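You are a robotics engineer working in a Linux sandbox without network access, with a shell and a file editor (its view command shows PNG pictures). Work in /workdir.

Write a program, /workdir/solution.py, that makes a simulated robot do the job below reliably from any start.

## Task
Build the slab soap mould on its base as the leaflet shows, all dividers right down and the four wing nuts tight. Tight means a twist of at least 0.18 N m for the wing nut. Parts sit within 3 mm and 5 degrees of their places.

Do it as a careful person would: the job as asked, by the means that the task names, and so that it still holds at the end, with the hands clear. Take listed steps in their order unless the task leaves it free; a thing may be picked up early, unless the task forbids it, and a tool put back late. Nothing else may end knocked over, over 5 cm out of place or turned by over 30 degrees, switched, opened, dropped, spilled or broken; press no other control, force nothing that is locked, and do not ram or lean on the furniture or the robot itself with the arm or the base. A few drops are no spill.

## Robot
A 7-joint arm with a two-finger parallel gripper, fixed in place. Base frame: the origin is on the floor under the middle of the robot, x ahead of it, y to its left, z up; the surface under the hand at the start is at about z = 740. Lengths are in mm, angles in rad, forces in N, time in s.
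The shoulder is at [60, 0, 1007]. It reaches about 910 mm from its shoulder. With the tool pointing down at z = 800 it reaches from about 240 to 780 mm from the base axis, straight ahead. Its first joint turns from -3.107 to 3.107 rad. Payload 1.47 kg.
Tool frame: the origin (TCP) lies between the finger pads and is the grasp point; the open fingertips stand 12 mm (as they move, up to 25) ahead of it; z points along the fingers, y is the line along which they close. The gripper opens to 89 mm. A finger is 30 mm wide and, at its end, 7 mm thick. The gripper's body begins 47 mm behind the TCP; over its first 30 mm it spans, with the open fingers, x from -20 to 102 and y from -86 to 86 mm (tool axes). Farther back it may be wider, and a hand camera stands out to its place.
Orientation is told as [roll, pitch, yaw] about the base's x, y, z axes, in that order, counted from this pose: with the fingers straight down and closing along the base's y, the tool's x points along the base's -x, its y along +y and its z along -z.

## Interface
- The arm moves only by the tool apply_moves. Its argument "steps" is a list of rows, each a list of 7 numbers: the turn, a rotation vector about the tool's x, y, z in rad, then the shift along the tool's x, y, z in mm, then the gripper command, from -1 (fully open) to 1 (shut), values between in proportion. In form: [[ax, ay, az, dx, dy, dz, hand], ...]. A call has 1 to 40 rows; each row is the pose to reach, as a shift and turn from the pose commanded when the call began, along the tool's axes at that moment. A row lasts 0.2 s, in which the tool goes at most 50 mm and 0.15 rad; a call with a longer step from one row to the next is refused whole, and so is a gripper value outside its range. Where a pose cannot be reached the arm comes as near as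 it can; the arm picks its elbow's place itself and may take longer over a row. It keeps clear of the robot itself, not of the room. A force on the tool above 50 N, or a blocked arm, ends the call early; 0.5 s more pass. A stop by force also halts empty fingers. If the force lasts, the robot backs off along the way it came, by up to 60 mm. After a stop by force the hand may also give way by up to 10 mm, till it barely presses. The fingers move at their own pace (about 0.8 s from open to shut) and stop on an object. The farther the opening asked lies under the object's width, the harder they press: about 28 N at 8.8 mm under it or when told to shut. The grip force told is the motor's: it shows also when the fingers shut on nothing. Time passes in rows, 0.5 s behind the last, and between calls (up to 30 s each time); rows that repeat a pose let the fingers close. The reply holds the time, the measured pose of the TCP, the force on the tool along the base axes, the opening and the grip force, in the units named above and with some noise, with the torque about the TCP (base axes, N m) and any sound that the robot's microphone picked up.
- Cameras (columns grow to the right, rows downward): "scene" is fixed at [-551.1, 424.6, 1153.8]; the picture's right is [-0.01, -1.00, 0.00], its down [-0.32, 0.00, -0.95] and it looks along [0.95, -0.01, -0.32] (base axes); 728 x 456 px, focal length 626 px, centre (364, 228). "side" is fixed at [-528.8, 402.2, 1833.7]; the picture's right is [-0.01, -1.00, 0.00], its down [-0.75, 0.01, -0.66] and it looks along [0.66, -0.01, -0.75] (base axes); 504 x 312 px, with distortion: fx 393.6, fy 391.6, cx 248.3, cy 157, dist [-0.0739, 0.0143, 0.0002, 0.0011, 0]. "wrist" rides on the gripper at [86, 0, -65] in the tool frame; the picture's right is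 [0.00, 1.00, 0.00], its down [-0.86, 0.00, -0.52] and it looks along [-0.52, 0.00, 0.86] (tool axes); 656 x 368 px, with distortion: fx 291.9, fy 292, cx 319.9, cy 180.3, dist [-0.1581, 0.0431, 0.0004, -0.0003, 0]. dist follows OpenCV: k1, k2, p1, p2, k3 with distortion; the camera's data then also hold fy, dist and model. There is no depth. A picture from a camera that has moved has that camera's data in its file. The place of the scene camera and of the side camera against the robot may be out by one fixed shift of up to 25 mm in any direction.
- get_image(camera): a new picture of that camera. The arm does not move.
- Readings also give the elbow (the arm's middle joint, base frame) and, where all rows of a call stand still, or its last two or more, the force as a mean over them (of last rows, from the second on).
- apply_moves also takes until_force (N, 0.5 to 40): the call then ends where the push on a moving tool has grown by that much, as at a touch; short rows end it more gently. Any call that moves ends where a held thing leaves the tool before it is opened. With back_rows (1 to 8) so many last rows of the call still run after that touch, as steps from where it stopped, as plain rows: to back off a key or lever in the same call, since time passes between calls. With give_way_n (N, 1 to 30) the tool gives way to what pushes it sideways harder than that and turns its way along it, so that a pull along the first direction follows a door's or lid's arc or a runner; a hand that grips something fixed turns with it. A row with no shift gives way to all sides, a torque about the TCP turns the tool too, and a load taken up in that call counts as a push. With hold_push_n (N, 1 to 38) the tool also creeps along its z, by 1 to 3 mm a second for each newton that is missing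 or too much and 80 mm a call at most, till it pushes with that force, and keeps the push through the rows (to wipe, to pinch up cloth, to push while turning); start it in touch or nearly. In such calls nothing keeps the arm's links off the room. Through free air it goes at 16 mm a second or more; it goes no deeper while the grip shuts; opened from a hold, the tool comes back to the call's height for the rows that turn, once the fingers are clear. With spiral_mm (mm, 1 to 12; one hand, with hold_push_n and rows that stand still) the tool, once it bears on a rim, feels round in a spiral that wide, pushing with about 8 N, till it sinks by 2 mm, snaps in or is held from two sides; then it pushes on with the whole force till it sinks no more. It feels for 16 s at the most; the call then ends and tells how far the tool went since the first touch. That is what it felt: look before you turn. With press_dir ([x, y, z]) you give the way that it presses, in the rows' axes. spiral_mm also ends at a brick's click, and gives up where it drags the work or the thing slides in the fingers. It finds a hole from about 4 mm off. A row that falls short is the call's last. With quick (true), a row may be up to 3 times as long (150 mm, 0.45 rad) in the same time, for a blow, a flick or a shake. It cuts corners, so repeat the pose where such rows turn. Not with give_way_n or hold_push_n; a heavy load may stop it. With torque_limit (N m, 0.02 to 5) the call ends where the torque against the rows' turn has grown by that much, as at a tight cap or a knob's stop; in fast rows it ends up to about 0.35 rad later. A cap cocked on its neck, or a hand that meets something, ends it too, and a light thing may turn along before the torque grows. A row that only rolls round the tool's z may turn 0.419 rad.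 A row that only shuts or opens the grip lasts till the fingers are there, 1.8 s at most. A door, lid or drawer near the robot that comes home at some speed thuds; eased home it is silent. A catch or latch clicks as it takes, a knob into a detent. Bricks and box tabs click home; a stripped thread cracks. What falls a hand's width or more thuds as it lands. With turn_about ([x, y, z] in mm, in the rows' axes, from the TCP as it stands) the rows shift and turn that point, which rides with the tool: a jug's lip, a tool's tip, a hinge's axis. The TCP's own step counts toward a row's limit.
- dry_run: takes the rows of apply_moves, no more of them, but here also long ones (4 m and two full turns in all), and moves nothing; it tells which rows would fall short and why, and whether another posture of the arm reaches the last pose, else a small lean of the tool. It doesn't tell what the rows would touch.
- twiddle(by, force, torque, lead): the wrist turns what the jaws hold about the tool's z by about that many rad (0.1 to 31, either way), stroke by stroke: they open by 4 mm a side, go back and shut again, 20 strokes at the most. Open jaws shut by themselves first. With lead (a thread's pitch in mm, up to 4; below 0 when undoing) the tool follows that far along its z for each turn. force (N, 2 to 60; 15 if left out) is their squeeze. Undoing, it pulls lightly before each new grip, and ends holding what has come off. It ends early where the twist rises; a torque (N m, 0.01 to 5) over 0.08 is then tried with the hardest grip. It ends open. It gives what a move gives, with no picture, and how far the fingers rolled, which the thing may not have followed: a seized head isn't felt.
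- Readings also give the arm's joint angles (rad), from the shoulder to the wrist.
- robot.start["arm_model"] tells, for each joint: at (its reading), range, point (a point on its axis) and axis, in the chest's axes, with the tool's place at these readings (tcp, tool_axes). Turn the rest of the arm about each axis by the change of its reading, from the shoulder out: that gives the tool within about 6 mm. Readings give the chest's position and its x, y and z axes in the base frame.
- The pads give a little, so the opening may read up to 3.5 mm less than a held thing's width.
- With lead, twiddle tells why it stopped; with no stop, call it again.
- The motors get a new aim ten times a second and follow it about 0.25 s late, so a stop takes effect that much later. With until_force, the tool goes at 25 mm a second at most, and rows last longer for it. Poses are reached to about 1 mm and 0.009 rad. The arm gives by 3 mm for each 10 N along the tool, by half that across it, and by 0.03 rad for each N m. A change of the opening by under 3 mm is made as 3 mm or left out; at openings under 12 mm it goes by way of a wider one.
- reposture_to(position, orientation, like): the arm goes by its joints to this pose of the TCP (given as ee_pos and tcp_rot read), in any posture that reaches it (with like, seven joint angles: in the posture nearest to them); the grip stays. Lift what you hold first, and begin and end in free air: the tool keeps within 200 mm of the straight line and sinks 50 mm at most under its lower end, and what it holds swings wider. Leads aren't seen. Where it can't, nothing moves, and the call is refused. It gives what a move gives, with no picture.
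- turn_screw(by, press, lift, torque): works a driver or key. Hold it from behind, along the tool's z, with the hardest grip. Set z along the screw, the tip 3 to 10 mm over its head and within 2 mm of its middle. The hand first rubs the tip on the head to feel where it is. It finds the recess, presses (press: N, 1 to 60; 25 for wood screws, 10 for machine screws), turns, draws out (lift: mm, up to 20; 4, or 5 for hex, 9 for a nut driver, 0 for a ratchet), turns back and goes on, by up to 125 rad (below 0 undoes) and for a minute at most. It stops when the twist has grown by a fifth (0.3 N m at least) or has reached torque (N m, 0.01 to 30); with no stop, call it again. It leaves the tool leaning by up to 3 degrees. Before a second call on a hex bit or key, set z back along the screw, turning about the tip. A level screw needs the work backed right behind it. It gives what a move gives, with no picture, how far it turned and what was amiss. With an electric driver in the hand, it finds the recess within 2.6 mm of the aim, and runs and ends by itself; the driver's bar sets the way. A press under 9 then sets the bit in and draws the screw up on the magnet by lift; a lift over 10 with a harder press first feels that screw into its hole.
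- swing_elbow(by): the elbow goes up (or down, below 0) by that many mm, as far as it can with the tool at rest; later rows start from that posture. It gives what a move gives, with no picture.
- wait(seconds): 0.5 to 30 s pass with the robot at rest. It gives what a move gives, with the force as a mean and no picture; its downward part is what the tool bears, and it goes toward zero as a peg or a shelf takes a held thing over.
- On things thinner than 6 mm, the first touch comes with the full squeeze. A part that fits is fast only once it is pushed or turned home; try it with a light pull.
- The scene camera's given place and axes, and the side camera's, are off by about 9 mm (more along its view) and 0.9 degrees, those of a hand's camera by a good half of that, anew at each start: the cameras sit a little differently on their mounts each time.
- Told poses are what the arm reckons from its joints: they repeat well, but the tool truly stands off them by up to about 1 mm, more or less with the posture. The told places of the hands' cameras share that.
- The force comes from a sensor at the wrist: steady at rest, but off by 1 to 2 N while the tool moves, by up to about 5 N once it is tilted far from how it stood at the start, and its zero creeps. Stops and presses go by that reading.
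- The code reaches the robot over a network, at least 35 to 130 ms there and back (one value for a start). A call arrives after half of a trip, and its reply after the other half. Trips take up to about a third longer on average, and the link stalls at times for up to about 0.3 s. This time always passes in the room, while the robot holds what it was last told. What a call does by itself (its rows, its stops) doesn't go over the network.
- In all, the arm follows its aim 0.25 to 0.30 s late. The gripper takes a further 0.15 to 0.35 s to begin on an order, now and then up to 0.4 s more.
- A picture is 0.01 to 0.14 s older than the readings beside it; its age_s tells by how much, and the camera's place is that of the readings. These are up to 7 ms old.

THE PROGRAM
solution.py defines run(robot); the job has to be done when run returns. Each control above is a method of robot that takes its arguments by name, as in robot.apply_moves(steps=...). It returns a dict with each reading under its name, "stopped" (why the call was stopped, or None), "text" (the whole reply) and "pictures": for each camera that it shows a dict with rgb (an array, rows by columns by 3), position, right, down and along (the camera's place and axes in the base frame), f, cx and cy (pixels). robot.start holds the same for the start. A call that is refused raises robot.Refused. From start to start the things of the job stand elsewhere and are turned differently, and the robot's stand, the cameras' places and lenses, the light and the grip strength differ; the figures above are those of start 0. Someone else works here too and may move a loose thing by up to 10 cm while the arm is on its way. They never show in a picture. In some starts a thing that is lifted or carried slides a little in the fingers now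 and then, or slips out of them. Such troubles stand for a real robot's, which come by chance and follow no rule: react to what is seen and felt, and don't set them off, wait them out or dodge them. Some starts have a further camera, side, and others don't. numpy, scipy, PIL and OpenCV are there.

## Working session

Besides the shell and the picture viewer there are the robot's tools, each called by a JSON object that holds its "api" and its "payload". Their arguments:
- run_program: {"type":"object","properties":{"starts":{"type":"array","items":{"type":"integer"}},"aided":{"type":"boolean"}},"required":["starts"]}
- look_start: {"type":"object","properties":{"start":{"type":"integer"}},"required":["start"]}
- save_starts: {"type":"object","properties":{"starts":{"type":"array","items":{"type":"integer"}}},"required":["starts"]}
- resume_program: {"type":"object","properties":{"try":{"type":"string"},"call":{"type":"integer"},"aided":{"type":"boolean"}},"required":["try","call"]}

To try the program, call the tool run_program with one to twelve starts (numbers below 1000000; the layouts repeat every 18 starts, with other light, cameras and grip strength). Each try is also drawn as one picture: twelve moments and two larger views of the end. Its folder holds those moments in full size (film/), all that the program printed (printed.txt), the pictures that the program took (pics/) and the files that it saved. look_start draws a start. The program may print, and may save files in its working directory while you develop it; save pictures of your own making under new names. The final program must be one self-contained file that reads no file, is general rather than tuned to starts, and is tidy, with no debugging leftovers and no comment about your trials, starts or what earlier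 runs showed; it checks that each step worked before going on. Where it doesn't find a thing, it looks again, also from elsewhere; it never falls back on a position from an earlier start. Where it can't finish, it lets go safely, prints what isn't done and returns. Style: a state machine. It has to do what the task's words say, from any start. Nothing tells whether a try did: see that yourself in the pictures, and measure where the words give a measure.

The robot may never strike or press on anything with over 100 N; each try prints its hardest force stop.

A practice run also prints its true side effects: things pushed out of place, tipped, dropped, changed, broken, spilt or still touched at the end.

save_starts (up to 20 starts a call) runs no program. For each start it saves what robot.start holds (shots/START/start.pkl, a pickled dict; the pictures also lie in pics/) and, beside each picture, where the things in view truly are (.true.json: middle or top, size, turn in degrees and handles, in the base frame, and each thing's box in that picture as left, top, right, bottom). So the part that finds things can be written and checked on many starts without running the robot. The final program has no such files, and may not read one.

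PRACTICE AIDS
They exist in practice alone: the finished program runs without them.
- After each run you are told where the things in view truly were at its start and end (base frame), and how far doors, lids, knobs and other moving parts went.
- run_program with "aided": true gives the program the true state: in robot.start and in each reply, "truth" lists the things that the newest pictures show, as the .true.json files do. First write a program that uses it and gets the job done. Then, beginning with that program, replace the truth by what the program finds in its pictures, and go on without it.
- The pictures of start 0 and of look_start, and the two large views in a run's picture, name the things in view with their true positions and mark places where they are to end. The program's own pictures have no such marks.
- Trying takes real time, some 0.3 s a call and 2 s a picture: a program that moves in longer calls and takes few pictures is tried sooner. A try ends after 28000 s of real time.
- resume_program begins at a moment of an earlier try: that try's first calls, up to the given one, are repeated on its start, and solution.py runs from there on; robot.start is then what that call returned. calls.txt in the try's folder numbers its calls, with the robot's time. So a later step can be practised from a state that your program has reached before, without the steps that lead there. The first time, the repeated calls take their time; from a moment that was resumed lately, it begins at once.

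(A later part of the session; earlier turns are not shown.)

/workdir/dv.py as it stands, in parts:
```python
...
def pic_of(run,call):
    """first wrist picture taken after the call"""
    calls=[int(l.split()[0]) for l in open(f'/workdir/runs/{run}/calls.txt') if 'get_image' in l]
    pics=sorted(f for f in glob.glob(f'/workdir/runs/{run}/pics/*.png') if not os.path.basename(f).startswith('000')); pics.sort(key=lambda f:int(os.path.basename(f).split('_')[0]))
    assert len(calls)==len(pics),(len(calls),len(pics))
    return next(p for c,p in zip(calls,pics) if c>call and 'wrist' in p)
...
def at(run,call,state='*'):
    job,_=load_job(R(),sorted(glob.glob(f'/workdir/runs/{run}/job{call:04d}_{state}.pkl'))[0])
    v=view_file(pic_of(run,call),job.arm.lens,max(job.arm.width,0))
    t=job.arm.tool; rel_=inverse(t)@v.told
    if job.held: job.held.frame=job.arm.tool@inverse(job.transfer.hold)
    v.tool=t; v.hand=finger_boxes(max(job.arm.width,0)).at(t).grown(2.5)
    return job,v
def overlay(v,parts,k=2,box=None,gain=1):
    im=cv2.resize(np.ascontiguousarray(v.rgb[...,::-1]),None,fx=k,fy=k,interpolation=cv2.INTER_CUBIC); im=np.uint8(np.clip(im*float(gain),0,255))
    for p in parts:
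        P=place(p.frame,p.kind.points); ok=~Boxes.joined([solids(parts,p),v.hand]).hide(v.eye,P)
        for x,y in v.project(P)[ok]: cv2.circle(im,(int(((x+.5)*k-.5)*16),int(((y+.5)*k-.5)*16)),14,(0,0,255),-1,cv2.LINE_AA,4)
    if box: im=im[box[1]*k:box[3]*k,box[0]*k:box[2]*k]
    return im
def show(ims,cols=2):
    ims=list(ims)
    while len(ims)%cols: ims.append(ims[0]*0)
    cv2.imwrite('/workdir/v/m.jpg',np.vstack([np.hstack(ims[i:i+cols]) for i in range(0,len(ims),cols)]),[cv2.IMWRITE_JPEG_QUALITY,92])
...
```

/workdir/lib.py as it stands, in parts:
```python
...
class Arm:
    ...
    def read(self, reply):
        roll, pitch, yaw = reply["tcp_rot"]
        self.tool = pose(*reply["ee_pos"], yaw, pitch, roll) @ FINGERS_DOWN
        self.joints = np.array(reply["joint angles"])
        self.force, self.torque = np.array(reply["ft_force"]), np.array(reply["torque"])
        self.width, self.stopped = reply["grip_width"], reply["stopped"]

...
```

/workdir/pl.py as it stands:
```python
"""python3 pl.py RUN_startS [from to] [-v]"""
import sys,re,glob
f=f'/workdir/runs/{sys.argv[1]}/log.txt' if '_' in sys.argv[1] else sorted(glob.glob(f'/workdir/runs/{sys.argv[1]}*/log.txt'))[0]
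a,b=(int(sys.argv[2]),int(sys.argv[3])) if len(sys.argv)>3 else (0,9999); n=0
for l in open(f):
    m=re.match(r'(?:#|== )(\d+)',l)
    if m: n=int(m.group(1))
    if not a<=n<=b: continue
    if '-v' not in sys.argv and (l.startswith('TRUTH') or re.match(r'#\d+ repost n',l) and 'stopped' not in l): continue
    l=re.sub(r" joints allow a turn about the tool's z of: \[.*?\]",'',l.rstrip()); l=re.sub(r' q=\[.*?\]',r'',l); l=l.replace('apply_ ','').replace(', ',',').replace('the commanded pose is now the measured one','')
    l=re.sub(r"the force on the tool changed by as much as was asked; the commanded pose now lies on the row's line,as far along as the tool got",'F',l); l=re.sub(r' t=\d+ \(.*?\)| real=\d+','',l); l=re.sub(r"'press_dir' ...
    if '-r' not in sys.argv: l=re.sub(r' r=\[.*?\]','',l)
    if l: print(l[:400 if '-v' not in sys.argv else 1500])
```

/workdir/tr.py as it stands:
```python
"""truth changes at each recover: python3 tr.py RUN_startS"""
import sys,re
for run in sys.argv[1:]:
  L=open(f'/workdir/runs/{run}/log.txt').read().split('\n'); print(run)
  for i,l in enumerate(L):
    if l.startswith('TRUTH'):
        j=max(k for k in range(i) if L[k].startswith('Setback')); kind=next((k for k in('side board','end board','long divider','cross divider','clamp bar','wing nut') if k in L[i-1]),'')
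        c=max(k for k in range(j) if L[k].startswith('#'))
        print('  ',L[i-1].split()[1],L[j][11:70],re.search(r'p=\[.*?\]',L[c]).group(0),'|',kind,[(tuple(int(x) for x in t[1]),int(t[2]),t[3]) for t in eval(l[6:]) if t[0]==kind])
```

```bash
cd /workdir; python3 pl.py 035_start13 360 360 -r | cut -c1-170; python3 pl.py 035_start13 395 412 -r | grep -A3 "grasp clamp" | cut -c1-170; python3 tr.py 035_start13 035_start17 035_start18 | cut -c1-230; cat > q25.py <<'E'
import glob,re,collections
C=collections.Counter()
for f in sorted(glob.glob('runs/03[35]*/log.txt')):
    n=0
    for l in open(f):
        if l.startswith('== '):
            s=l.split()[2]
            if s=='start_thread': n=0
            elif s=='run_down': n+=1
            elif s=='tighten': last=n
            elif s=='choose' and n: C[n]+=1; n=0
print(sorted(C.items()))
E
python3 q25.py; cat > q24.py <<'E'
exec(open('dv.py').read())
ims=[cv2.imread(pic_of('035_start13',352)),cv2.imread(pic_of('035_start22',857))]
for run,c in (('035_start16',139),('035_start23',187)):
    job,v=at(run,c,'align'); ims.append(cv2.resize(overlay(v,[job.held],gain=1.3),None,fx=.5,fy=.5,interpolation=cv2.INTER_AREA))
show(ims,2)
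E
python3 q24.py
```

```text
#360 n=8 {'until_force': 5} p=[379.2,267.2,777.9] r=[0.0,0.0,-0.721] F=[0.2,0.9,0.8] M=[-0.19,0.04,0.01] w=50.8 0.3 stopped in row 8: F
Setback in grasp: the fingers met something by the clamp bar
== 360 recover clamp bar t=658
== 403 grasp clamp bar t=745
#404 n=2  p=[335.3,265.8,804.6] r=[-0.002,0.0,-0.857] F=[0.5,0.7,-0.4] M=[-0.11,0.09,0.01] w=50.8 0.0
#405 n=8 {'until_force': 5} p=[335.3,265.8,766.4] r=[-0.002,0.0,-0.857] F=[0.5,0.6,-0.6] M=[-0.11,0.09,0.01] w=50.8 0.1
#406 n=2  p=[335.2,265.8,766.5] r=[0.0,0.0,-0.857] F=[0.6,0.7,-0.3] M=[-0.18,0.06,-0.02] w=39.9 23.6
035_start13
   360 grasp: the fingers met something by the clamp bar p=[379.2, 267.2, 777.9] | clamp bar [((213, 466, 747), 47, 0), ((335, 266, 747), 41, 0)]
035_start17
   681 grasp: the wing nut has left the fingers p=[531.9, 28.8, 831.2] | wing nut [((378, 298, 837), -78, 0), ((198, 496, 837), -49, 0), ((511, 419, 837), -77, 0)]
035_start18
   732 carry: the arm was stopped on its way (the held thing left  p=[484.6, 135.1, 840.6] | wing nut [((298, 597, 837), -52, 0), ((422, 299, 837), -84, 0), ((199, 447, 837), -49, 0)]
   786 carry: the arm was stopped on its way (the held thing left  p=[471.8, 164.8, 828.8] | wing nut [((298, 597, 837), -52, 0), ((422, 299, 837), -84, 0), ((199, 447, 837), -49, 0)]
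[(12, 63), (25, 1)]
```

View /workdir/v/m.jpg

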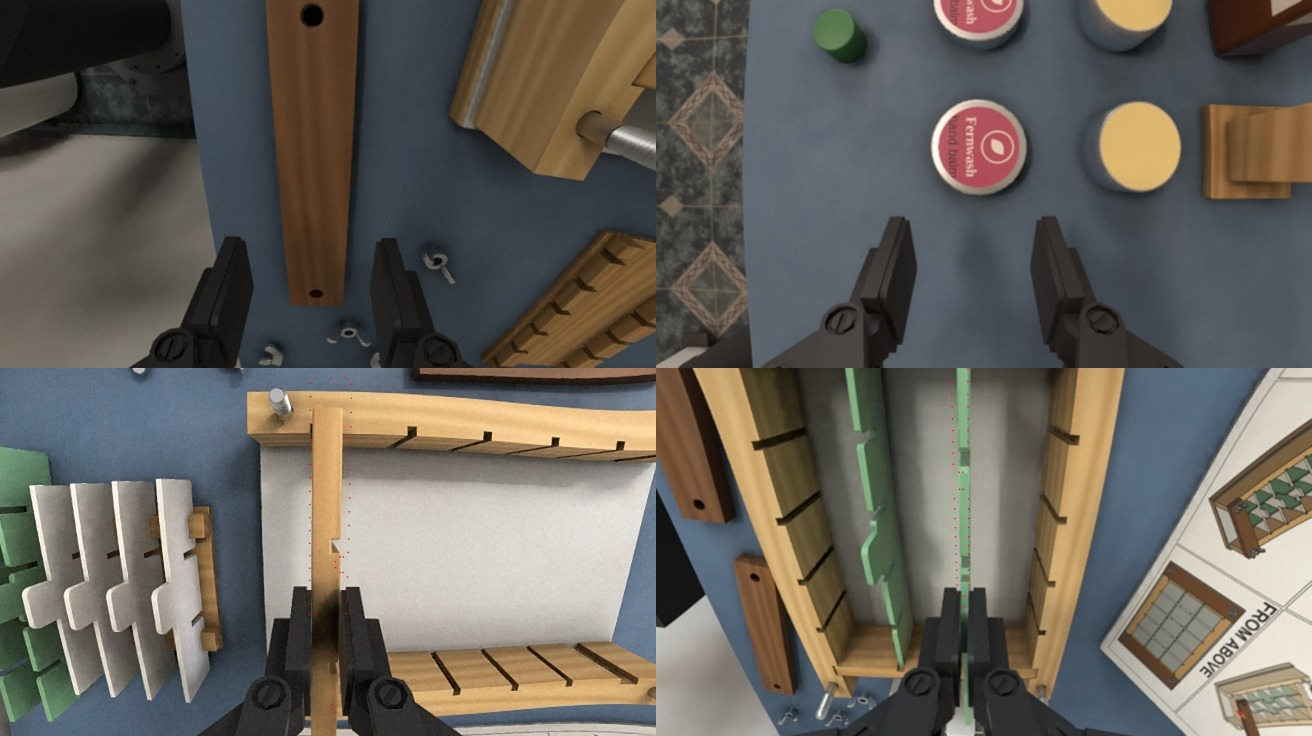

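```bash
cd /workdir && wc -l src/*.py && cat src/00_head.py src/10_geometry.py src/30_parts.py
```

```text
   23 src/00_head.py
  118 src/10_geometry.py
  103 src/20_kinematics.py
  129 src/30_parts.py
  228 src/40_camera.py
  243 src/50_finding.py
  108 src/55_nuts.py
  174 src/60_arm.py
  134 src/70_scene.py
  231 src/75_grasps.py
  454 src/80_job.py
 1945 total
"""Builds the slab soap mould: boards, dividers, clamp bars and wing nuts.

Lengths are in mm and angles in rad. A pose is a 4 x 4 matrix in the robot's base frame.
A part's own frame has its origin in the middle of its underside, x along its length,
z up and, for the boards, the grooves on +y.
"""
import heapq
import itertools
import math

import cv2
import numpy as np
from scipy import ndimage, optimize
from scipy.spatial.transform import Rotation

TABLE = 740.0
UP = np.array([0.0, 0.0, 1.0])


class Setback(Exception):
    """A step did not work; it may be tried again."""


# ---------------------------------------------------------------- geometry

def spin(vector):
    """Rotation matrix of a rotation vector."""
    return cv2.Rodrigues(np.asarray(vector, float))[0]


def spin_of(matrix):
    """Rotation vector of a rotation matrix or of a pose."""
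    return Rotation.from_matrix(matrix[..., :3, :3]).as_rotvec()


def pose(x=0.0, y=0.0, z=0.0, yaw=0.0, pitch=0.0, roll=0.0):
    out = np.eye(4)
    out[:3, :3] = spin([0, 0, yaw]) @ spin([0, pitch, 0]) @ spin([roll, 0, 0])
    out[:3, 3] = x, y, z
    return out


def nudge(six):
    """Pose of a shift and a rotation vector."""
    out = np.eye(4)
    out[:3, :3] = spin(six[3:])
    out[:3, 3] = six[:3]
    return out


def inverse(frame):
    return np.linalg.inv(frame)


def place(frame, points):
    return np.asarray(points, float) @ frame[:3, :3].T + frame[:3, 3]


def lifted(frame, height):
    return pose(z=height) @ frame


def heading(frame):
    return math.atan2(frame[1, 0], frame[0, 0])


def wrap(angle, period=2 * math.pi):
    return (angle + period / 2) % period - period / 2


def apart(a, b):
    """Level distance between two poses."""
    return float(np.linalg.norm(a[:2, 3] - b[:2, 3]))


def unit(vectors):
    return vectors / np.maximum(np.linalg.norm(vectors, axis=-1, keepdims=True), 1e-9)


class Boxes:
    """A set of boxes: their poses, half sizes and a skin that is laid round each."""

    def __init__(self, frames, halves, skins=0.0):
        self.frames = np.asarray(frames, float).reshape(-1, 4, 4)
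        self.halves = np.asarray(halves, float).reshape(-1, 3)
        self.skins = np.zeros(len(self.halves)) + skins

    @classmethod
    def spanning(cls, *spans):
        """Boxes along the axes, each given as (x0, x1, y0, y1, z0, z1)."""
        spans = np.array(spans, float).reshape(-1, 3, 2)
        return cls([pose(*middle) for middle in spans.mean(2)], abs(np.diff(spans)) / 2)

    @classmethod
    def joined(cls, sets):
        sets = [cls([], []), *sets]
        return cls(*(np.concatenate([getattr(s, name) for s in sets])
                     for name in ("frames", "halves", "skins")))

    def at(self, frames):
        """The set as carried by one pose, or a copy of it for each of several poses."""
        frames = np.reshape(frames, (-1, 1, 4, 4))
        count = len(frames)
        return Boxes(frames @ self.frames, np.tile(self.halves, (count, 1)),
                     np.tile(self.skins, count))

    def grown(self, skin):
        return Boxes(self.frames, self.halves, self.skins + skin)

    def gaps(self, others, enough=80.0):
        """For each box, a lower bound of its distance from all the others."""
        out = np.full(len(self.halves), enough)
        local = np.einsum("mji,nmj->nmi", others.frames[:, :3, :3],
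                          self.frames[:, None, :3, 3] - others.frames[None, :, :3, 3])
        rough = np.linalg.norm(np.maximum(abs(local) - others.halves, 0), axis=2)
        rough -= (np.linalg.norm(self.halves, axis=1) + self.skins)[:, None] + others.skins
        i, j = np.nonzero(rough < enough)
        turn = np.einsum("kji,kjl->kil", self.frames[i, :3, :3], others.frames[j, :3, :3])
        mine = (abs(np.einsum("kil,kl->ki", turn, local[i, j])) - self.halves[i]
                - np.einsum("kil,kl->ki", abs(turn), others.halves[j]))
        theirs = (abs(local[i, j]) - others.halves[j]
                  - np.einsum("kil,ki->kl", abs(turn), self.halves[i]))
        gap = np.maximum(*(np.linalg.norm(np.maximum(g, 0), axis=1) + np.minimum(g.max(1), 0)
                           for g in (mine, theirs)))
        np.minimum.at(out, i, gap - self.skins[i] - others.skins[j])
        return out

    def hide(self, eye, points):
        """Which of the points a box hides from the eye."""
        turn = self.frames[:, :3, :3]
        start = np.einsum("mji,mj->mi", turn, eye - self.frames[:, :3, 3])
        way = np.einsum("mji,nj->nmi", turn, points - eye)
        way[abs(way) < 1e-9] = 1e-9
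        reach = (self.halves + self.skins[:, None]) * np.sign(way)
        enter, leave = ((-reach - start) / way).max(2), ((reach - start) / way).min(2)
        return ((enter < leave) & (enter < 1) & (leave > 0)).any(1)


NOTHING = Boxes([], [])


# ---------------------------------------------------------------- the parts

class Material:
    """How a material looks.

    The tint weighs red, green and blue so that a top face outshines what lies round it.
    The hue is the logarithms of its red and of its blue over its green.
    """

    def __init__(self, tint, hue):
        self.tint, self.hue = np.float32(tint), np.float32(hue)


PALE = Material((0.34, 0.33, 0.33), (0.02, -0.02))
WOOD = Material((0.7, 0.0, -0.7), (0.42, -0.76))
DARK_WOOD = Material((1.2, -1.4, -0.3), (0.65, -0.65))
GREEN = Material((-1.0, 2.0, -1.0), (-0.49, -0.45))

PLATE = 21.5
STUD_TOP = 103.0
STUDS = [(x, y) for y in (-90.0, 90.0) for x in (-134.0, 134.0)]
CROSS_GROOVES = (-66.0, -22.0, 22.0, 66.0)
LONG_GROOVES = (-27.0, 27.0)
END_GROOVE = 114.0
RACK_FLOOR = 6.0
# The share of the rack that holds one divider, in that divider's frame.
RACK_SLOT = Boxes.spanning((-62, 62, -15, 15, -RACK_FLOOR, 0),
                           (-57, -38, -15, 15, 0, 14), (38, 57, -15, 15, 0, 14))


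class Kind:
    """A kind of part: its solid, and points along the rims of its top faces.

    A rim is (start, end, drop, sheer): the face lies to its left and the wall under it is drop
    deep. A sheer rim looks the same as its wall.
    """

    def __init__(self, name, size, material, spans, rims, spacing=4.0):
        self.name, self.size, self.material = name, np.array(size, float), material
        self.solid = Boxes.spanning(*spans)
        rows = []
        for start, end, drop, sheer in rims:
            way = np.subtract(end, start)
            length = np.linalg.norm(way)
            count = max(round(length / spacing), 2 if length > 3.5 else 1)
            margin = min(1.5, length * 0.4) if count > 1 else length / 2
            rows += [(start + way * along / length, np.cross(UP, way) / length, drop, sheer)
                     for along in np.linspace(margin, length - margin, count)]
        self.points, self.inward, self.drops, self.sheer = map(np.array, zip(*rows))


def rims_round(outline, height, drop):
    corners = np.c_[np.array(outline, float), np.full(len(outline), height)]
    return [(start, end, drop, False) for start, end in zip(corners, np.roll(corners, -1, 0))]


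def oblong(x0, x1, width):
    return [(x0, -width / 2), (x1, -width / 2), (x1, width / 2), (x0, width / 2)]


def hole(x, diameter):
    angles = -np.arange(12) * math.pi / 6
    return np.c_[np.cos(angles), np.sin(angles)] * diameter / 2 / math.cos(math.pi / 12) + (x, 0)


def board_kind(name, length, thick, grooves, depth, holes):
    outline = oblong(-length / 2, length / 2, thick)
    for x, width in sorted(grooves, reverse=True):
        outline[-1:-1] = [(x + width / 2, thick / 2), (x + width / 2, thick / 2 - depth),
                          (x - width / 2, thick / 2 - depth), (x - width / 2, thick / 2)]
    rims = [rim for line in [outline] + [hole(x, 9) for x in holes]
            for rim in rims_round(line, 50, 50)]
    solid = [(-length / 2, length / 2, -thick / 2, thick / 2, 0, 50)]
    return Kind(name, (length, thick, 50), WOOD, solid, rims)


def divider_kind(name, length, tab, slots, material):
    cuts = sorted([-length / 2, length / 2, -tab / 2, tab / 2]
                  + [x + side for x in slots for side in (-3.5, 3.5)])
    tops = [(a, b, 46) for a, b in zip(cuts[::2], cuts[1::2])] + [(3 - tab / 2, tab / 2 - 3, 66)]
    rims = [rim for a, b, z in tops for rim in rims_round(oblong(a, b, 4), z, z)[::2]]
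    for side in (-1, 1):
        ends = [(side * length / 2, 46, 46)] + [(x - side * 2.5, 45, 22) for x in slots]
        rims += [((x, -2 * side, z), (x, 2 * side, z), drop, True) for x, z, drop in ends]
    solid = [(-length / 2, length / 2, -2, 2, 0, 44.5), (-tab / 2, tab / 2, -2, 2, 44.5, 66)]
    return Kind(name, (length, 4, 66), material, solid, rims, spacing=3.0)


BASE = Kind("base", (314, 210, PLATE), PALE,
            [(-158, 158, -106, 106, 0, PLATE)]
            + [(x - 4, x + 4, y - 4, y + 4, PLATE, STUD_TOP) for x, y in STUDS],
            rims_round(oblong(-157, 157, 210), PLATE, PLATE), spacing=6.0)
SIDE = board_kind("side board", 308, 22,
                  [(x, 5) for x in CROSS_GROOVES] + [(-END_GROOVE, 13), (END_GROOVE, 13)],
                  5, (-134, 134))
END = board_kind("end board", 166, 12, [(x, 5) for x in LONG_GROOVES], 4, ())
LONG = divider_kind("long divider", 222, 26, CROSS_GROOVES, GREEN)
CROSS = divider_kind("cross divider", 166, 30, (), PALE)
BAR = Kind("clamp bar", (210, 40, 15), DARK_WOOD, [(-105, 105, -20, 20, 0, 15)],
           [rim for line in (oblong(-105, 105, 40), hole(-90, 10), hole(90, 10))
            for rim in rims_round(line, 15, 15)])
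NUT = Kind("wing nut", (39, 4, 20), PALE,
           [(-8, 8, -8, 8, 0, 10), (-19.5, -7.5, -2, 2, 2, 20), (7.5, 19.5, -2, 2, 2, 20)],
           rims_round(hole(0, 15.6)[::-1], 10, 0) + rims_round(hole(0, 8.2), 10, 0))


class Part:
    """One part: where it is, the grips that failed on it, and its seat once it is built in."""

    def __init__(self, kind, frame):
        self.kind, self.frame, self.seat = kind, frame, None
        self.spurned, self.sighted, self.is_held = [], False, False

    @property
    def solid(self):
        return self.kind.solid.at(self.frame)


def solids(parts, but=None):
    return Boxes.joined(part.solid for part in parts if part is not but)


def carry_along(parts, frame):
    """Moves the first part to the pose, and the others with it."""
    move = frame @ inverse(parts[0].frame)
    for part in parts:
        part.frame = move @ part.frame
```

```bash
cd /workdir && cat src/80_job.py | head -520
```

```text
# ---------------------------------------------------------------- the job

# Views of the bench: the point looked at, and the camera's distance, bearing and pitch.
SURVEY = [(-300, 230, 440, 90, 0.54), (-130, 200, 420, 0, 0.54), (-260, 260, 420, 0, 0.54),
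          (-420, 240, 420, 0, 0.45), (-480, 300, 440, 90, 0.6), (-660, 220, 440, 90, 0.54),
          (-480, 240, 420, 180, 0.54), (-620, 240, 420, 180, 0.54), (-760, 220, 420, 180, 0.54),
          (-900, 220, 440, 180, 0.7)]
# Each further survey looks from other places.
SURVEY_SHIFTS = [(0, 0), (30, -70), (-40, 60), (-60, -40)]
# How much nearer the wall may be than the fixed camera shows it.
WALL_DOUBT = 140.0
# How a part may sit in the fingers: as it was taken, and after it has slid in them.
AS_TAKEN = np.array([1.5, 0.3, 0.3, 0.003, 0.002, 0.003])
AS_SLID = np.array([5.0, 0.3, 5.0, 0.003, 0.08, 0.003])
# Shifts along and across a part by which it is tried in the mouth of its seat.
TRIALS = [(0, 0), (0, 0.9), (0, -0.9), (1.3, 0), (-1.3, 0), (1.3, 0.9), (-1.3, -0.9), (1.3, -0.9),
          (-1.3, 0.9), (2.6, 0), (-2.6, 0), (0, 1.8), (0, -1.8)]
RIGHT_DOWN = 2.5
# The fingers turn a nut as a loose fork, which lets the wings lag by a fixed angle.
FORK = 13.0
FORK_LAG = 0.29
THREAD_PITCH = 1.25
THREAD_LENGTH = 8.3
HALF_TURN = math.pi - 1e-3
RUNNING_TORQUE = 0.12
# Of this, up to 0.25 N m is the pads' friction on the stud.
FINAL_TORQUE = 0.52
MOST_SETBACKS = 7


class Job:
    """The state machine. Each state does one step and returns the state that follows."""

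    def __init__(self, robot):
        self.robot, self.arm = robot, Arm(robot)
        self.scene = self.transfer = self.held = self.views = None
        self.surveys = self.setbacks = self.attempts = 0
        self.doubts = []

    def run(self):
        state = self.orient
        while state:
            state = self.step(state)

    def step(self, state):
        try:
            return state()
        except (Setback, self.robot.Refused) as trouble:
            print(f"Setback in {state.__name__}: {trouble}")
            self.setbacks += 1
            return self.recover if self.setbacks <= MOST_SETBACKS else self.give_up

    # ---- means that the states share

    def go_to(self, joints):
        """Travels to the posture, with the part that is in the hand."""
        hand = hand_boxes(max(self.arm.width, 0))
        if self.held:
            hand = Boxes.joined([hand, self.held.kind.solid.at(inverse(self.transfer.hold))])
        self.arm.travel(joints, hand, self.scene.obstacles(self.held))

    def view_of(self, point, distance, bearing, pitch):
        """A picture of the point, or None if the arm can't get there."""
        tool = aimed_at(point, distance, bearing, pitch)
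        joints = best_posture(tool, hand_boxes(self.arm.width), self.scene.obstacles(), 12)
        if joints is None:
            return None
        self.go_to(joints[0])
        return self.arm.picture()

    def tour(self, stations):
        bench = self.scene.bench @ pose(*SURVEY_SHIFTS[self.surveys % len(SURVEY_SHIFTS)])
        views = [self.view_of(place(bench, [x, y, 0]), distance,
                              heading(bench) + math.radians(bearing), pitch)
                 for x, y, distance, bearing, pitch in stations]
        return [view for view in views if view]

    def is_holding(self):
        return self.arm.width > 1.5 and "left the tool" not in (self.arm.stopped or "")

    def check_held(self):
        if not self.is_holding():
            raise Setback(f"the {self.held.kind.name} has left the fingers")

    def let_go(self):
        self.held = None
        self.arm.set_opening(max(self.transfer.grip.width, self.arm.width) + PLAY)
        self.arm.rise(LIFT, step=15)

    def note_built(self):
        scene, transfer, part = self.scene, self.transfer, self.transfer.part
        part.frame = scene.target(part.kind, transfer.seat) @ transfer.flip
        part.seat = transfer.seat @ transfer.flip
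        scene.loose.remove(part)
        scene.built.append(part)
        self.setbacks = 0

    # ---- finding things

    def orient(self):
        """Finds the bench: roughly from afar, then the wall by it from well to its left."""
        arm = self.arm
        fixed = [View(self.robot.get_image(camera="scene")["pictures"]["scene"], Lens())]
        balance_on_brightest(fixed)
        bench = find_bench(fixed) @ pose(-WALL_DOUBT)
        shoulder, hand = place(inverse(bench), [SHOULDER, arm.tool[:3, 3]])[:, 0]
        bench = bench @ pose(max(0, shoulder + 250, hand + 50))
        self.scene = Scene(bench)
        views = []
        for station in SURVEY:
            views += self.tour([station])
            if 0 < len(views) < 3:
                balance_on_brightest(views)
                wall = place(inverse(bench), find_bench(views)[:3, 3])[0]
                self.scene = Scene(bench @ pose(wall))
        balance_on_brightest(views)
        self.scene.bench = find_bench(views)
        self.surveys += 1
        self.scene.update(views)
        self.views = views
        return self.calibrate

    def calibrate(self):
        """Learns closely how the camera sits, from near views with the hand turned all round."""
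        scene = self.scene
        middle = place(scene.base.frame, [0, 0, PLATE + 15])
        near = [self.view_of(middle, 167, bearing_of(middle) + turn, 0.0)
                for turn in (-2.3, -0.8, 0.8, 2.3)]
        parts = [part for part in scene.parts if part.kind is not NUT]
        calibrate(parts, self.views + [view for view in near if view], (4, 2, 1.2, 1.2))
        return self.choose

    def survey(self):
        """Looks the whole bench over again."""
        self.arm.set_opening(WIDEST)
        views = self.tour(SURVEY)
        self.surveys += 1
        self.scene.update(views)
        return self.choose

    def choose(self):
        scene = self.scene
        kind = scene.due()
        if kind is None:
            return self.finish
        parts = [part for part in scene.loose if part.kind is kind]
        if not parts:
            raise Setback(f"no {kind.name} is to be seen")
        self.transfer = plan_transfer(scene, parts) or plan_slide(scene, parts)
        if self.transfer is None:
            raise Setback(f"there is no way to bring a {kind.name} to its place")
        part = self.transfer.part
        return self.sight if part.kind is NUT and not part.sighted else self.approach

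    def sight(self):
        """Looks at a nut from close above, which tells how it lies."""
        nut = self.transfer.part
        middle = place(nut.frame, [0, 0, 10])
        self.arm.set_opening(NUT_SPAN + PLAY)
        for distance, pitch, turn in itertools.product((165, 240), (0.54, 0.8),
                                                       (0, -0.8, 0.8, -1.6, 1.6, -2.4, 2.4)):
            view = self.view_of(middle, distance, bearing_of(middle) + turn, pitch)
            if view:
                seen, overlap = fit_nut(view, middle, self.scene.bench)
                if overlap < 0.6:
                    break
                nut.frame, nut.sighted = seen.frame, True
                return self.choose
        raise Setback("the wing nut is not where it was")

    # ---- fetching a part

    def approach(self):
        arm, scene, transfer, part = self.arm, self.scene, self.transfer, self.transfer.part
        arm.set_opening(transfer.grip.width + PLAY)
        self.go_to(transfer.over_part)
        view, before = arm.picture(), part.frame
        if part.kind is NUT:
            is_there = Patch(view, part.frame[:3, 3], scene.bench).overlap(part) > 0.4
        elif part.seat is None:
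            is_there = fit([part], [view], solids(scene.parts, part), on_table(2, 0.015)) > 0.45
        else:
            is_there = scene.refit_mould([view], NOTHING, on_table(1.5, 0.008))
            transfer.goal = transfer.goal @ inverse(before) @ part.frame
        if not is_there:
            raise Setback(f"the {part.kind.name} is not where it was")
        return self.grasp

    def grasp(self):
        arm, transfer, part, grip = self.arm, self.transfer, self.transfer.part, self.transfer.grip
        tool = part.frame @ grip.tool
        arm.glide(lifted(tool, 38))
        is_fallen = part.kind is NUT and rest_of(part) is not UPRIGHT
        arm.glide(tool, step=5, until_force=5)
        if arm.tool[2, 3] > tool[2, 3] + 3:
            part.spurned.append(grip)
            raise Setback(f"the fingers met something by the {part.kind.name}")
        if is_fallen and not arm.stopped:
            arm.rise(-7, step=1, until_force=2)
        arm.set_opening(0)
        any_hold_does = part.kind is NUT and transfer.seat is None
        if not (self.is_holding() and (any_hold_does or abs(arm.width - grip.width) < 2.5)):
            part.spurned.append(grip)
            raise Setback(f"the fingers missed the {part.kind.name}")
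        if part.seat is not None:
            return self.slide
        self.held, self.attempts = part, 0
        transfer.hold = grip.pinched(inverse(part.frame) @ arm.tool)
        arm.rise(LIFT, step=12)
        self.check_held()
        return self.carry

    def slide(self):
        """Slides the mould along the bench by its near side board."""
        arm, scene, transfer = self.arm, self.scene, self.transfer
        start = arm.tool
        shift = pose(*(transfer.goal - transfer.part.frame)[:3, 3])
        arm.glide(shift @ arm.aim, step=5, until_force=30)
        carry_along(scene.mould, pose(*(arm.tool - start)[:2, 3]) @ scene.base.frame)
        self.let_go()
        if not scene.refit_mould([arm.picture()], NOTHING, on_table(3, 0.03)):
            raise Setback("the mould did not slide as meant")
        return self.choose

    def carry(self):
        self.go_to(self.transfer.over_goal)
        self.check_held()
        return self.set_down if self.transfer.seat is None else self.align

    def set_down(self):
        """Sets the part down on the bench, or back where it came from."""
        arm, transfer, part = self.arm, self.transfer, self.held
        tool = transfer.goal @ transfer.hold
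        if arm.glide(lifted(tool, 8), step=5, until_force=4):
            arm.glide(lifted(tool, -7), step=1.5, until_force=3)
        self.check_held()
        part.frame = transfer.goal
        self.let_go()
        if transfer.goal is transfer.origin:
            return self.survey
        return self.sight if part.kind is NUT else self.choose

    # ---- building a part in

    def align(self):
        """Measures, in one picture, the part in the hand and the place that it goes to."""
        arm, scene, transfer, part = self.arm, self.scene, self.transfer, self.held
        view = arm.picture()
        part.frame = arm.tool @ inverse(transfer.hold)
        if part.kind is not NUT:
            self.refit_held(view)
        if not scene.refit_mould([view], part.solid, on_table(1.5, 0.008)):
            raise Setback("the mould is not where it was")
        self.attempts += 1
        return self.start_thread if part.kind is NUT else self.enter

    def refit_held(self, view):
        """Learns how the part sits in the fingers, in which it may have slid."""
        part = self.held
        slid = Part(part.kind, part.frame)
        part.is_held = slid.is_held = True
        share = fit([part], [view], NOTHING, AS_TAKEN)
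        fit([slid], [view], NOTHING, AS_SLID)
        slid_share = fit([slid], [view], NOTHING, AS_SLID / [3, 1, 3, 1, 3, 1])
        if slid_share > share + 0.2:
            part.frame, share = slid.frame, slid_share
        if share < 0.4:
            raise Setback(f"the {part.kind.name} has shifted too far in the fingers")
        part.is_held = False
        self.transfer.hold = inverse(part.frame) @ self.arm.tool

    def seated_tool(self, along=0.0, across=0.0):
        transfer = self.transfer
        target = self.scene.target(transfer.part.kind, transfer.seat)
        return target @ pose(along, across) @ transfer.flip @ transfer.hold

    def draw_out(self, seated):
        height = seated[2, 3] + self.scene.entry(self.held.kind) + HOVER
        self.arm.rise(height - self.arm.aim[2, 3], step=6)
        self.check_held()

    def try_again(self, seated, trouble):
        self.draw_out(seated)
        if self.attempts >= 3:
            raise Setback(trouble)
        return self.align

    def feel_for_opening(self, width, push):
        """Searches in a spiral, bearing down, for the place where the part sinks."""
        down = self.arm.aim[:3, :3].T @ -UP
        self.arm.follow([self.arm.aim] * 2, hold_push_n=push, spiral_mm=width,
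                        press_dir=down.tolist())

    def ease_down(self, level):
        """Lowers the part lightly, yielding to what pushes it aside. Tells if it got there."""
        arm, unloaded = self.arm, self.arm.force
        for _ in range(5):
            if arm.rise(level - arm.aim[2, 3], step=1.5, until_force=1.8):
                return True
            aside = (arm.force - unloaded)[:2]
            if np.linalg.norm(aside) < 0.4:
                break
            arm.glide(pose(*0.6 * unit(aside), 1.5) @ arm.aim)
        return False

    def enter(self):
        """Tries the part in the mouth of its seat, here and there, until it goes in."""
        arm, entry = self.arm, self.scene.entry(self.held.kind)
        for trial in TRIALS:
            seated = self.seated_tool(*trial)
            arm.glide(lifted(seated, entry + 18), step=5)
            if (arm.glide(lifted(seated, entry + 12), step=3, until_force=3)
                    and arm.creep(lifted(seated, entry + 9), step=3, until_force=3)
                    and self.ease_down(seated[2, 3] + entry - 8)):
                return self.insert
            self.check_held()
        return self.try_again(seated, f"the {self.held.kind.name} does not enter its seat")

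    def push_down(self, level, forces):
        """Pushes the tool down to the level, harder if need be. Tells how high it stays."""
        arm = self.arm
        for force in forces:
            arm.rise(level - force / 2 - arm.aim[2, 3], step=3, until_force=force)
            if arm.tool[2, 3] < level + RIGHT_DOWN:
                break
        return arm.tool[2, 3] - level

    def insert(self):
        """Pushes the part home. If it stops a little early, it may have slid in the fingers."""
        seated, kind = self.seated_tool(), self.held.kind
        height = self.push_down(seated[2, 3], (7, 12))
        self.check_held()
        if height > 12:
            self.draw_out(seated)
            raise Setback(f"the {kind.name} does not go down")
        self.let_go()
        self.note_built()
        self.scene.refit_mould([self.arm.picture()], NOTHING, on_table(1.5, 0.008))
        return self.press if height > RIGHT_DOWN or kind in (LONG, CROSS) else self.choose

    def press(self):
        """Presses on the part that was built in last, which shows that it is right down."""
        arm, part = self.arm, self.scene.built[-1]
        presses = leaning_grips([(0, 0, part.kind.size[2], QUARTER, 0)], PITCHES[:3])
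        for grip, over_part in Planner(self.scene, part, 0).takings(presses):
            tool = part.frame @ grip.tool
            arm.set_opening(0)
            self.go_to(over_part)
            arm.glide(lifted(tool, 20), step=10, until_force=6)
            height = self.push_down(tool[2, 3], (6, 20))
            arm.rise(LIFT, step=15)
            if height > RIGHT_DOWN:
                self.doubts.append(f"a {part.kind.name} is {height:.0f} mm short of its seat")
            break
        return self.choose

    # ---- screwing a nut on

    def start_thread(self):
        """Lets the nut slide onto its stud, turns it into the thread and tries it with a pull."""
        arm = self.arm
        seated, entry = self.seated_tool(), self.scene.entry(NUT)
        on_stud = seated[2, 3] + entry - 4
        arm.glide(lifted(seated, entry + 4), step=5, until_force=4)
        arm.rise(-17, step=1.5, until_force=3)
        if arm.tool[2, 3] > on_stud:
            self.feel_for_opening(4, 5)
        self.check_held()
        if arm.tool[2, 3] < on_stud and apart(arm.tool, seated) < 5.5:
            arm.roll(HALF_TURN, 0.2, hold_push_n=4)
            if not arm.rise(7, step=1.0, until_force=4):
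                self.held, self.attempts = None, 0
                arm.set_opening(NUT_SPAN + PLAY)
                arm.rise(seated[2, 3] + THREAD_LENGTH - arm.aim[2, 3])
                return self.run_down
        return self.try_again(seated, "the wing nut does not go on its stud")

    def rolled(self):
        """How far the hand has turned from where it began on this nut."""
        return wrap(heading(self.seated_tool()) - heading(self.arm.tool) - 1.8) + 1.8

    def regrip(self, roll, opening):
        """Opens the fingers, turns them by the angle and closes them round the wings again."""
        arm = self.arm
        arm.set_opening(NUT_SPAN + PLAY)
        arm.roll(roll, 0.4)
        arm.set_opening(opening)

    def run_down(self):
        """Turns the nut on by half a turn, unless it comes to bear."""
        self.attempts += 1
        if self.attempts > 24:
            raise Setback("the wing nut does not come down")
        self.regrip(-HALF_TURN if self.rolled() > 2.6 else 0.0, FORK)
        is_free = self.arm.roll(min(math.pi - self.rolled(), HALF_TURN), 0.3, THREAD_PITCH,
                                torque_limit=RUNNING_TORQUE)
        return self.run_down if is_free else self.tighten

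    def tighten(self):
        arm = self.arm
        self.regrip(-FORK_LAG, 0)
        if arm.roll(1.1, 0.05, THREAD_PITCH, torque_limit=FINAL_TORQUE):
            return self.run_down
        if arm.tool[2, 3] > self.seated_tool()[2, 3] + 5:
            raise Setback("the wing nut jams before it is down")
        arm.set_opening(NUT_SPAN + PLAY)
        arm.rise(LIFT, step=15)
        self.note_built()
        return self.choose

    # ---- the end, and getting out of trouble

    def finish(self):
        self.withdraw()
        print("Not done: " + ", ".join(self.doubts) if self.doubts else "The mould is built.")
        return None

    def withdraw(self):
        """Opens the fingers a little and lifts them clear of the bench."""
        arm = self.arm
        self.held = None
        arm.set_opening(min(arm.width + PLAY, WIDEST))
        if arm.tool[2, 3] < TABLE + 200:
            arm.rise(TABLE + 200 - arm.tool[2, 3], step=10, until_force=15)

    def recover(self):
        """Puts back what is still in the hand, and looks again."""
        transfer = self.transfer
        self.arm.rest(1.0)
        if self.held and self.is_holding():
            transfer.goal, transfer.over_goal = transfer.origin, transfer.over_part
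            transfer.seat = None
            return self.carry
        self.withdraw()
        return self.survey if self.scene and self.scene.base else self.orient

    def give_up(self):
        """Lowers what is in the hand until it rests, lets go and tells what is left undone."""
        arm = self.arm
        try:
            if self.held and self.is_holding():
                arm.rise(TABLE - arm.tool[2, 3], step=5, until_force=4)
            self.withdraw()
        except self.robot.Refused as trouble:
            print(f"The hand could not be withdrawn: {trouble}")
        built = [part.kind for part in self.scene.built] if self.scene else []
        undone = [f"{len(seats) - built.count(kind)} x {kind.name}"
                  for kind, seats in SEATS.items() if built.count(kind) < len(seats)]
        print("Not done:", ", ".join(undone + self.doubts))
        return None


def run(robot):
    Job(robot).run()
```

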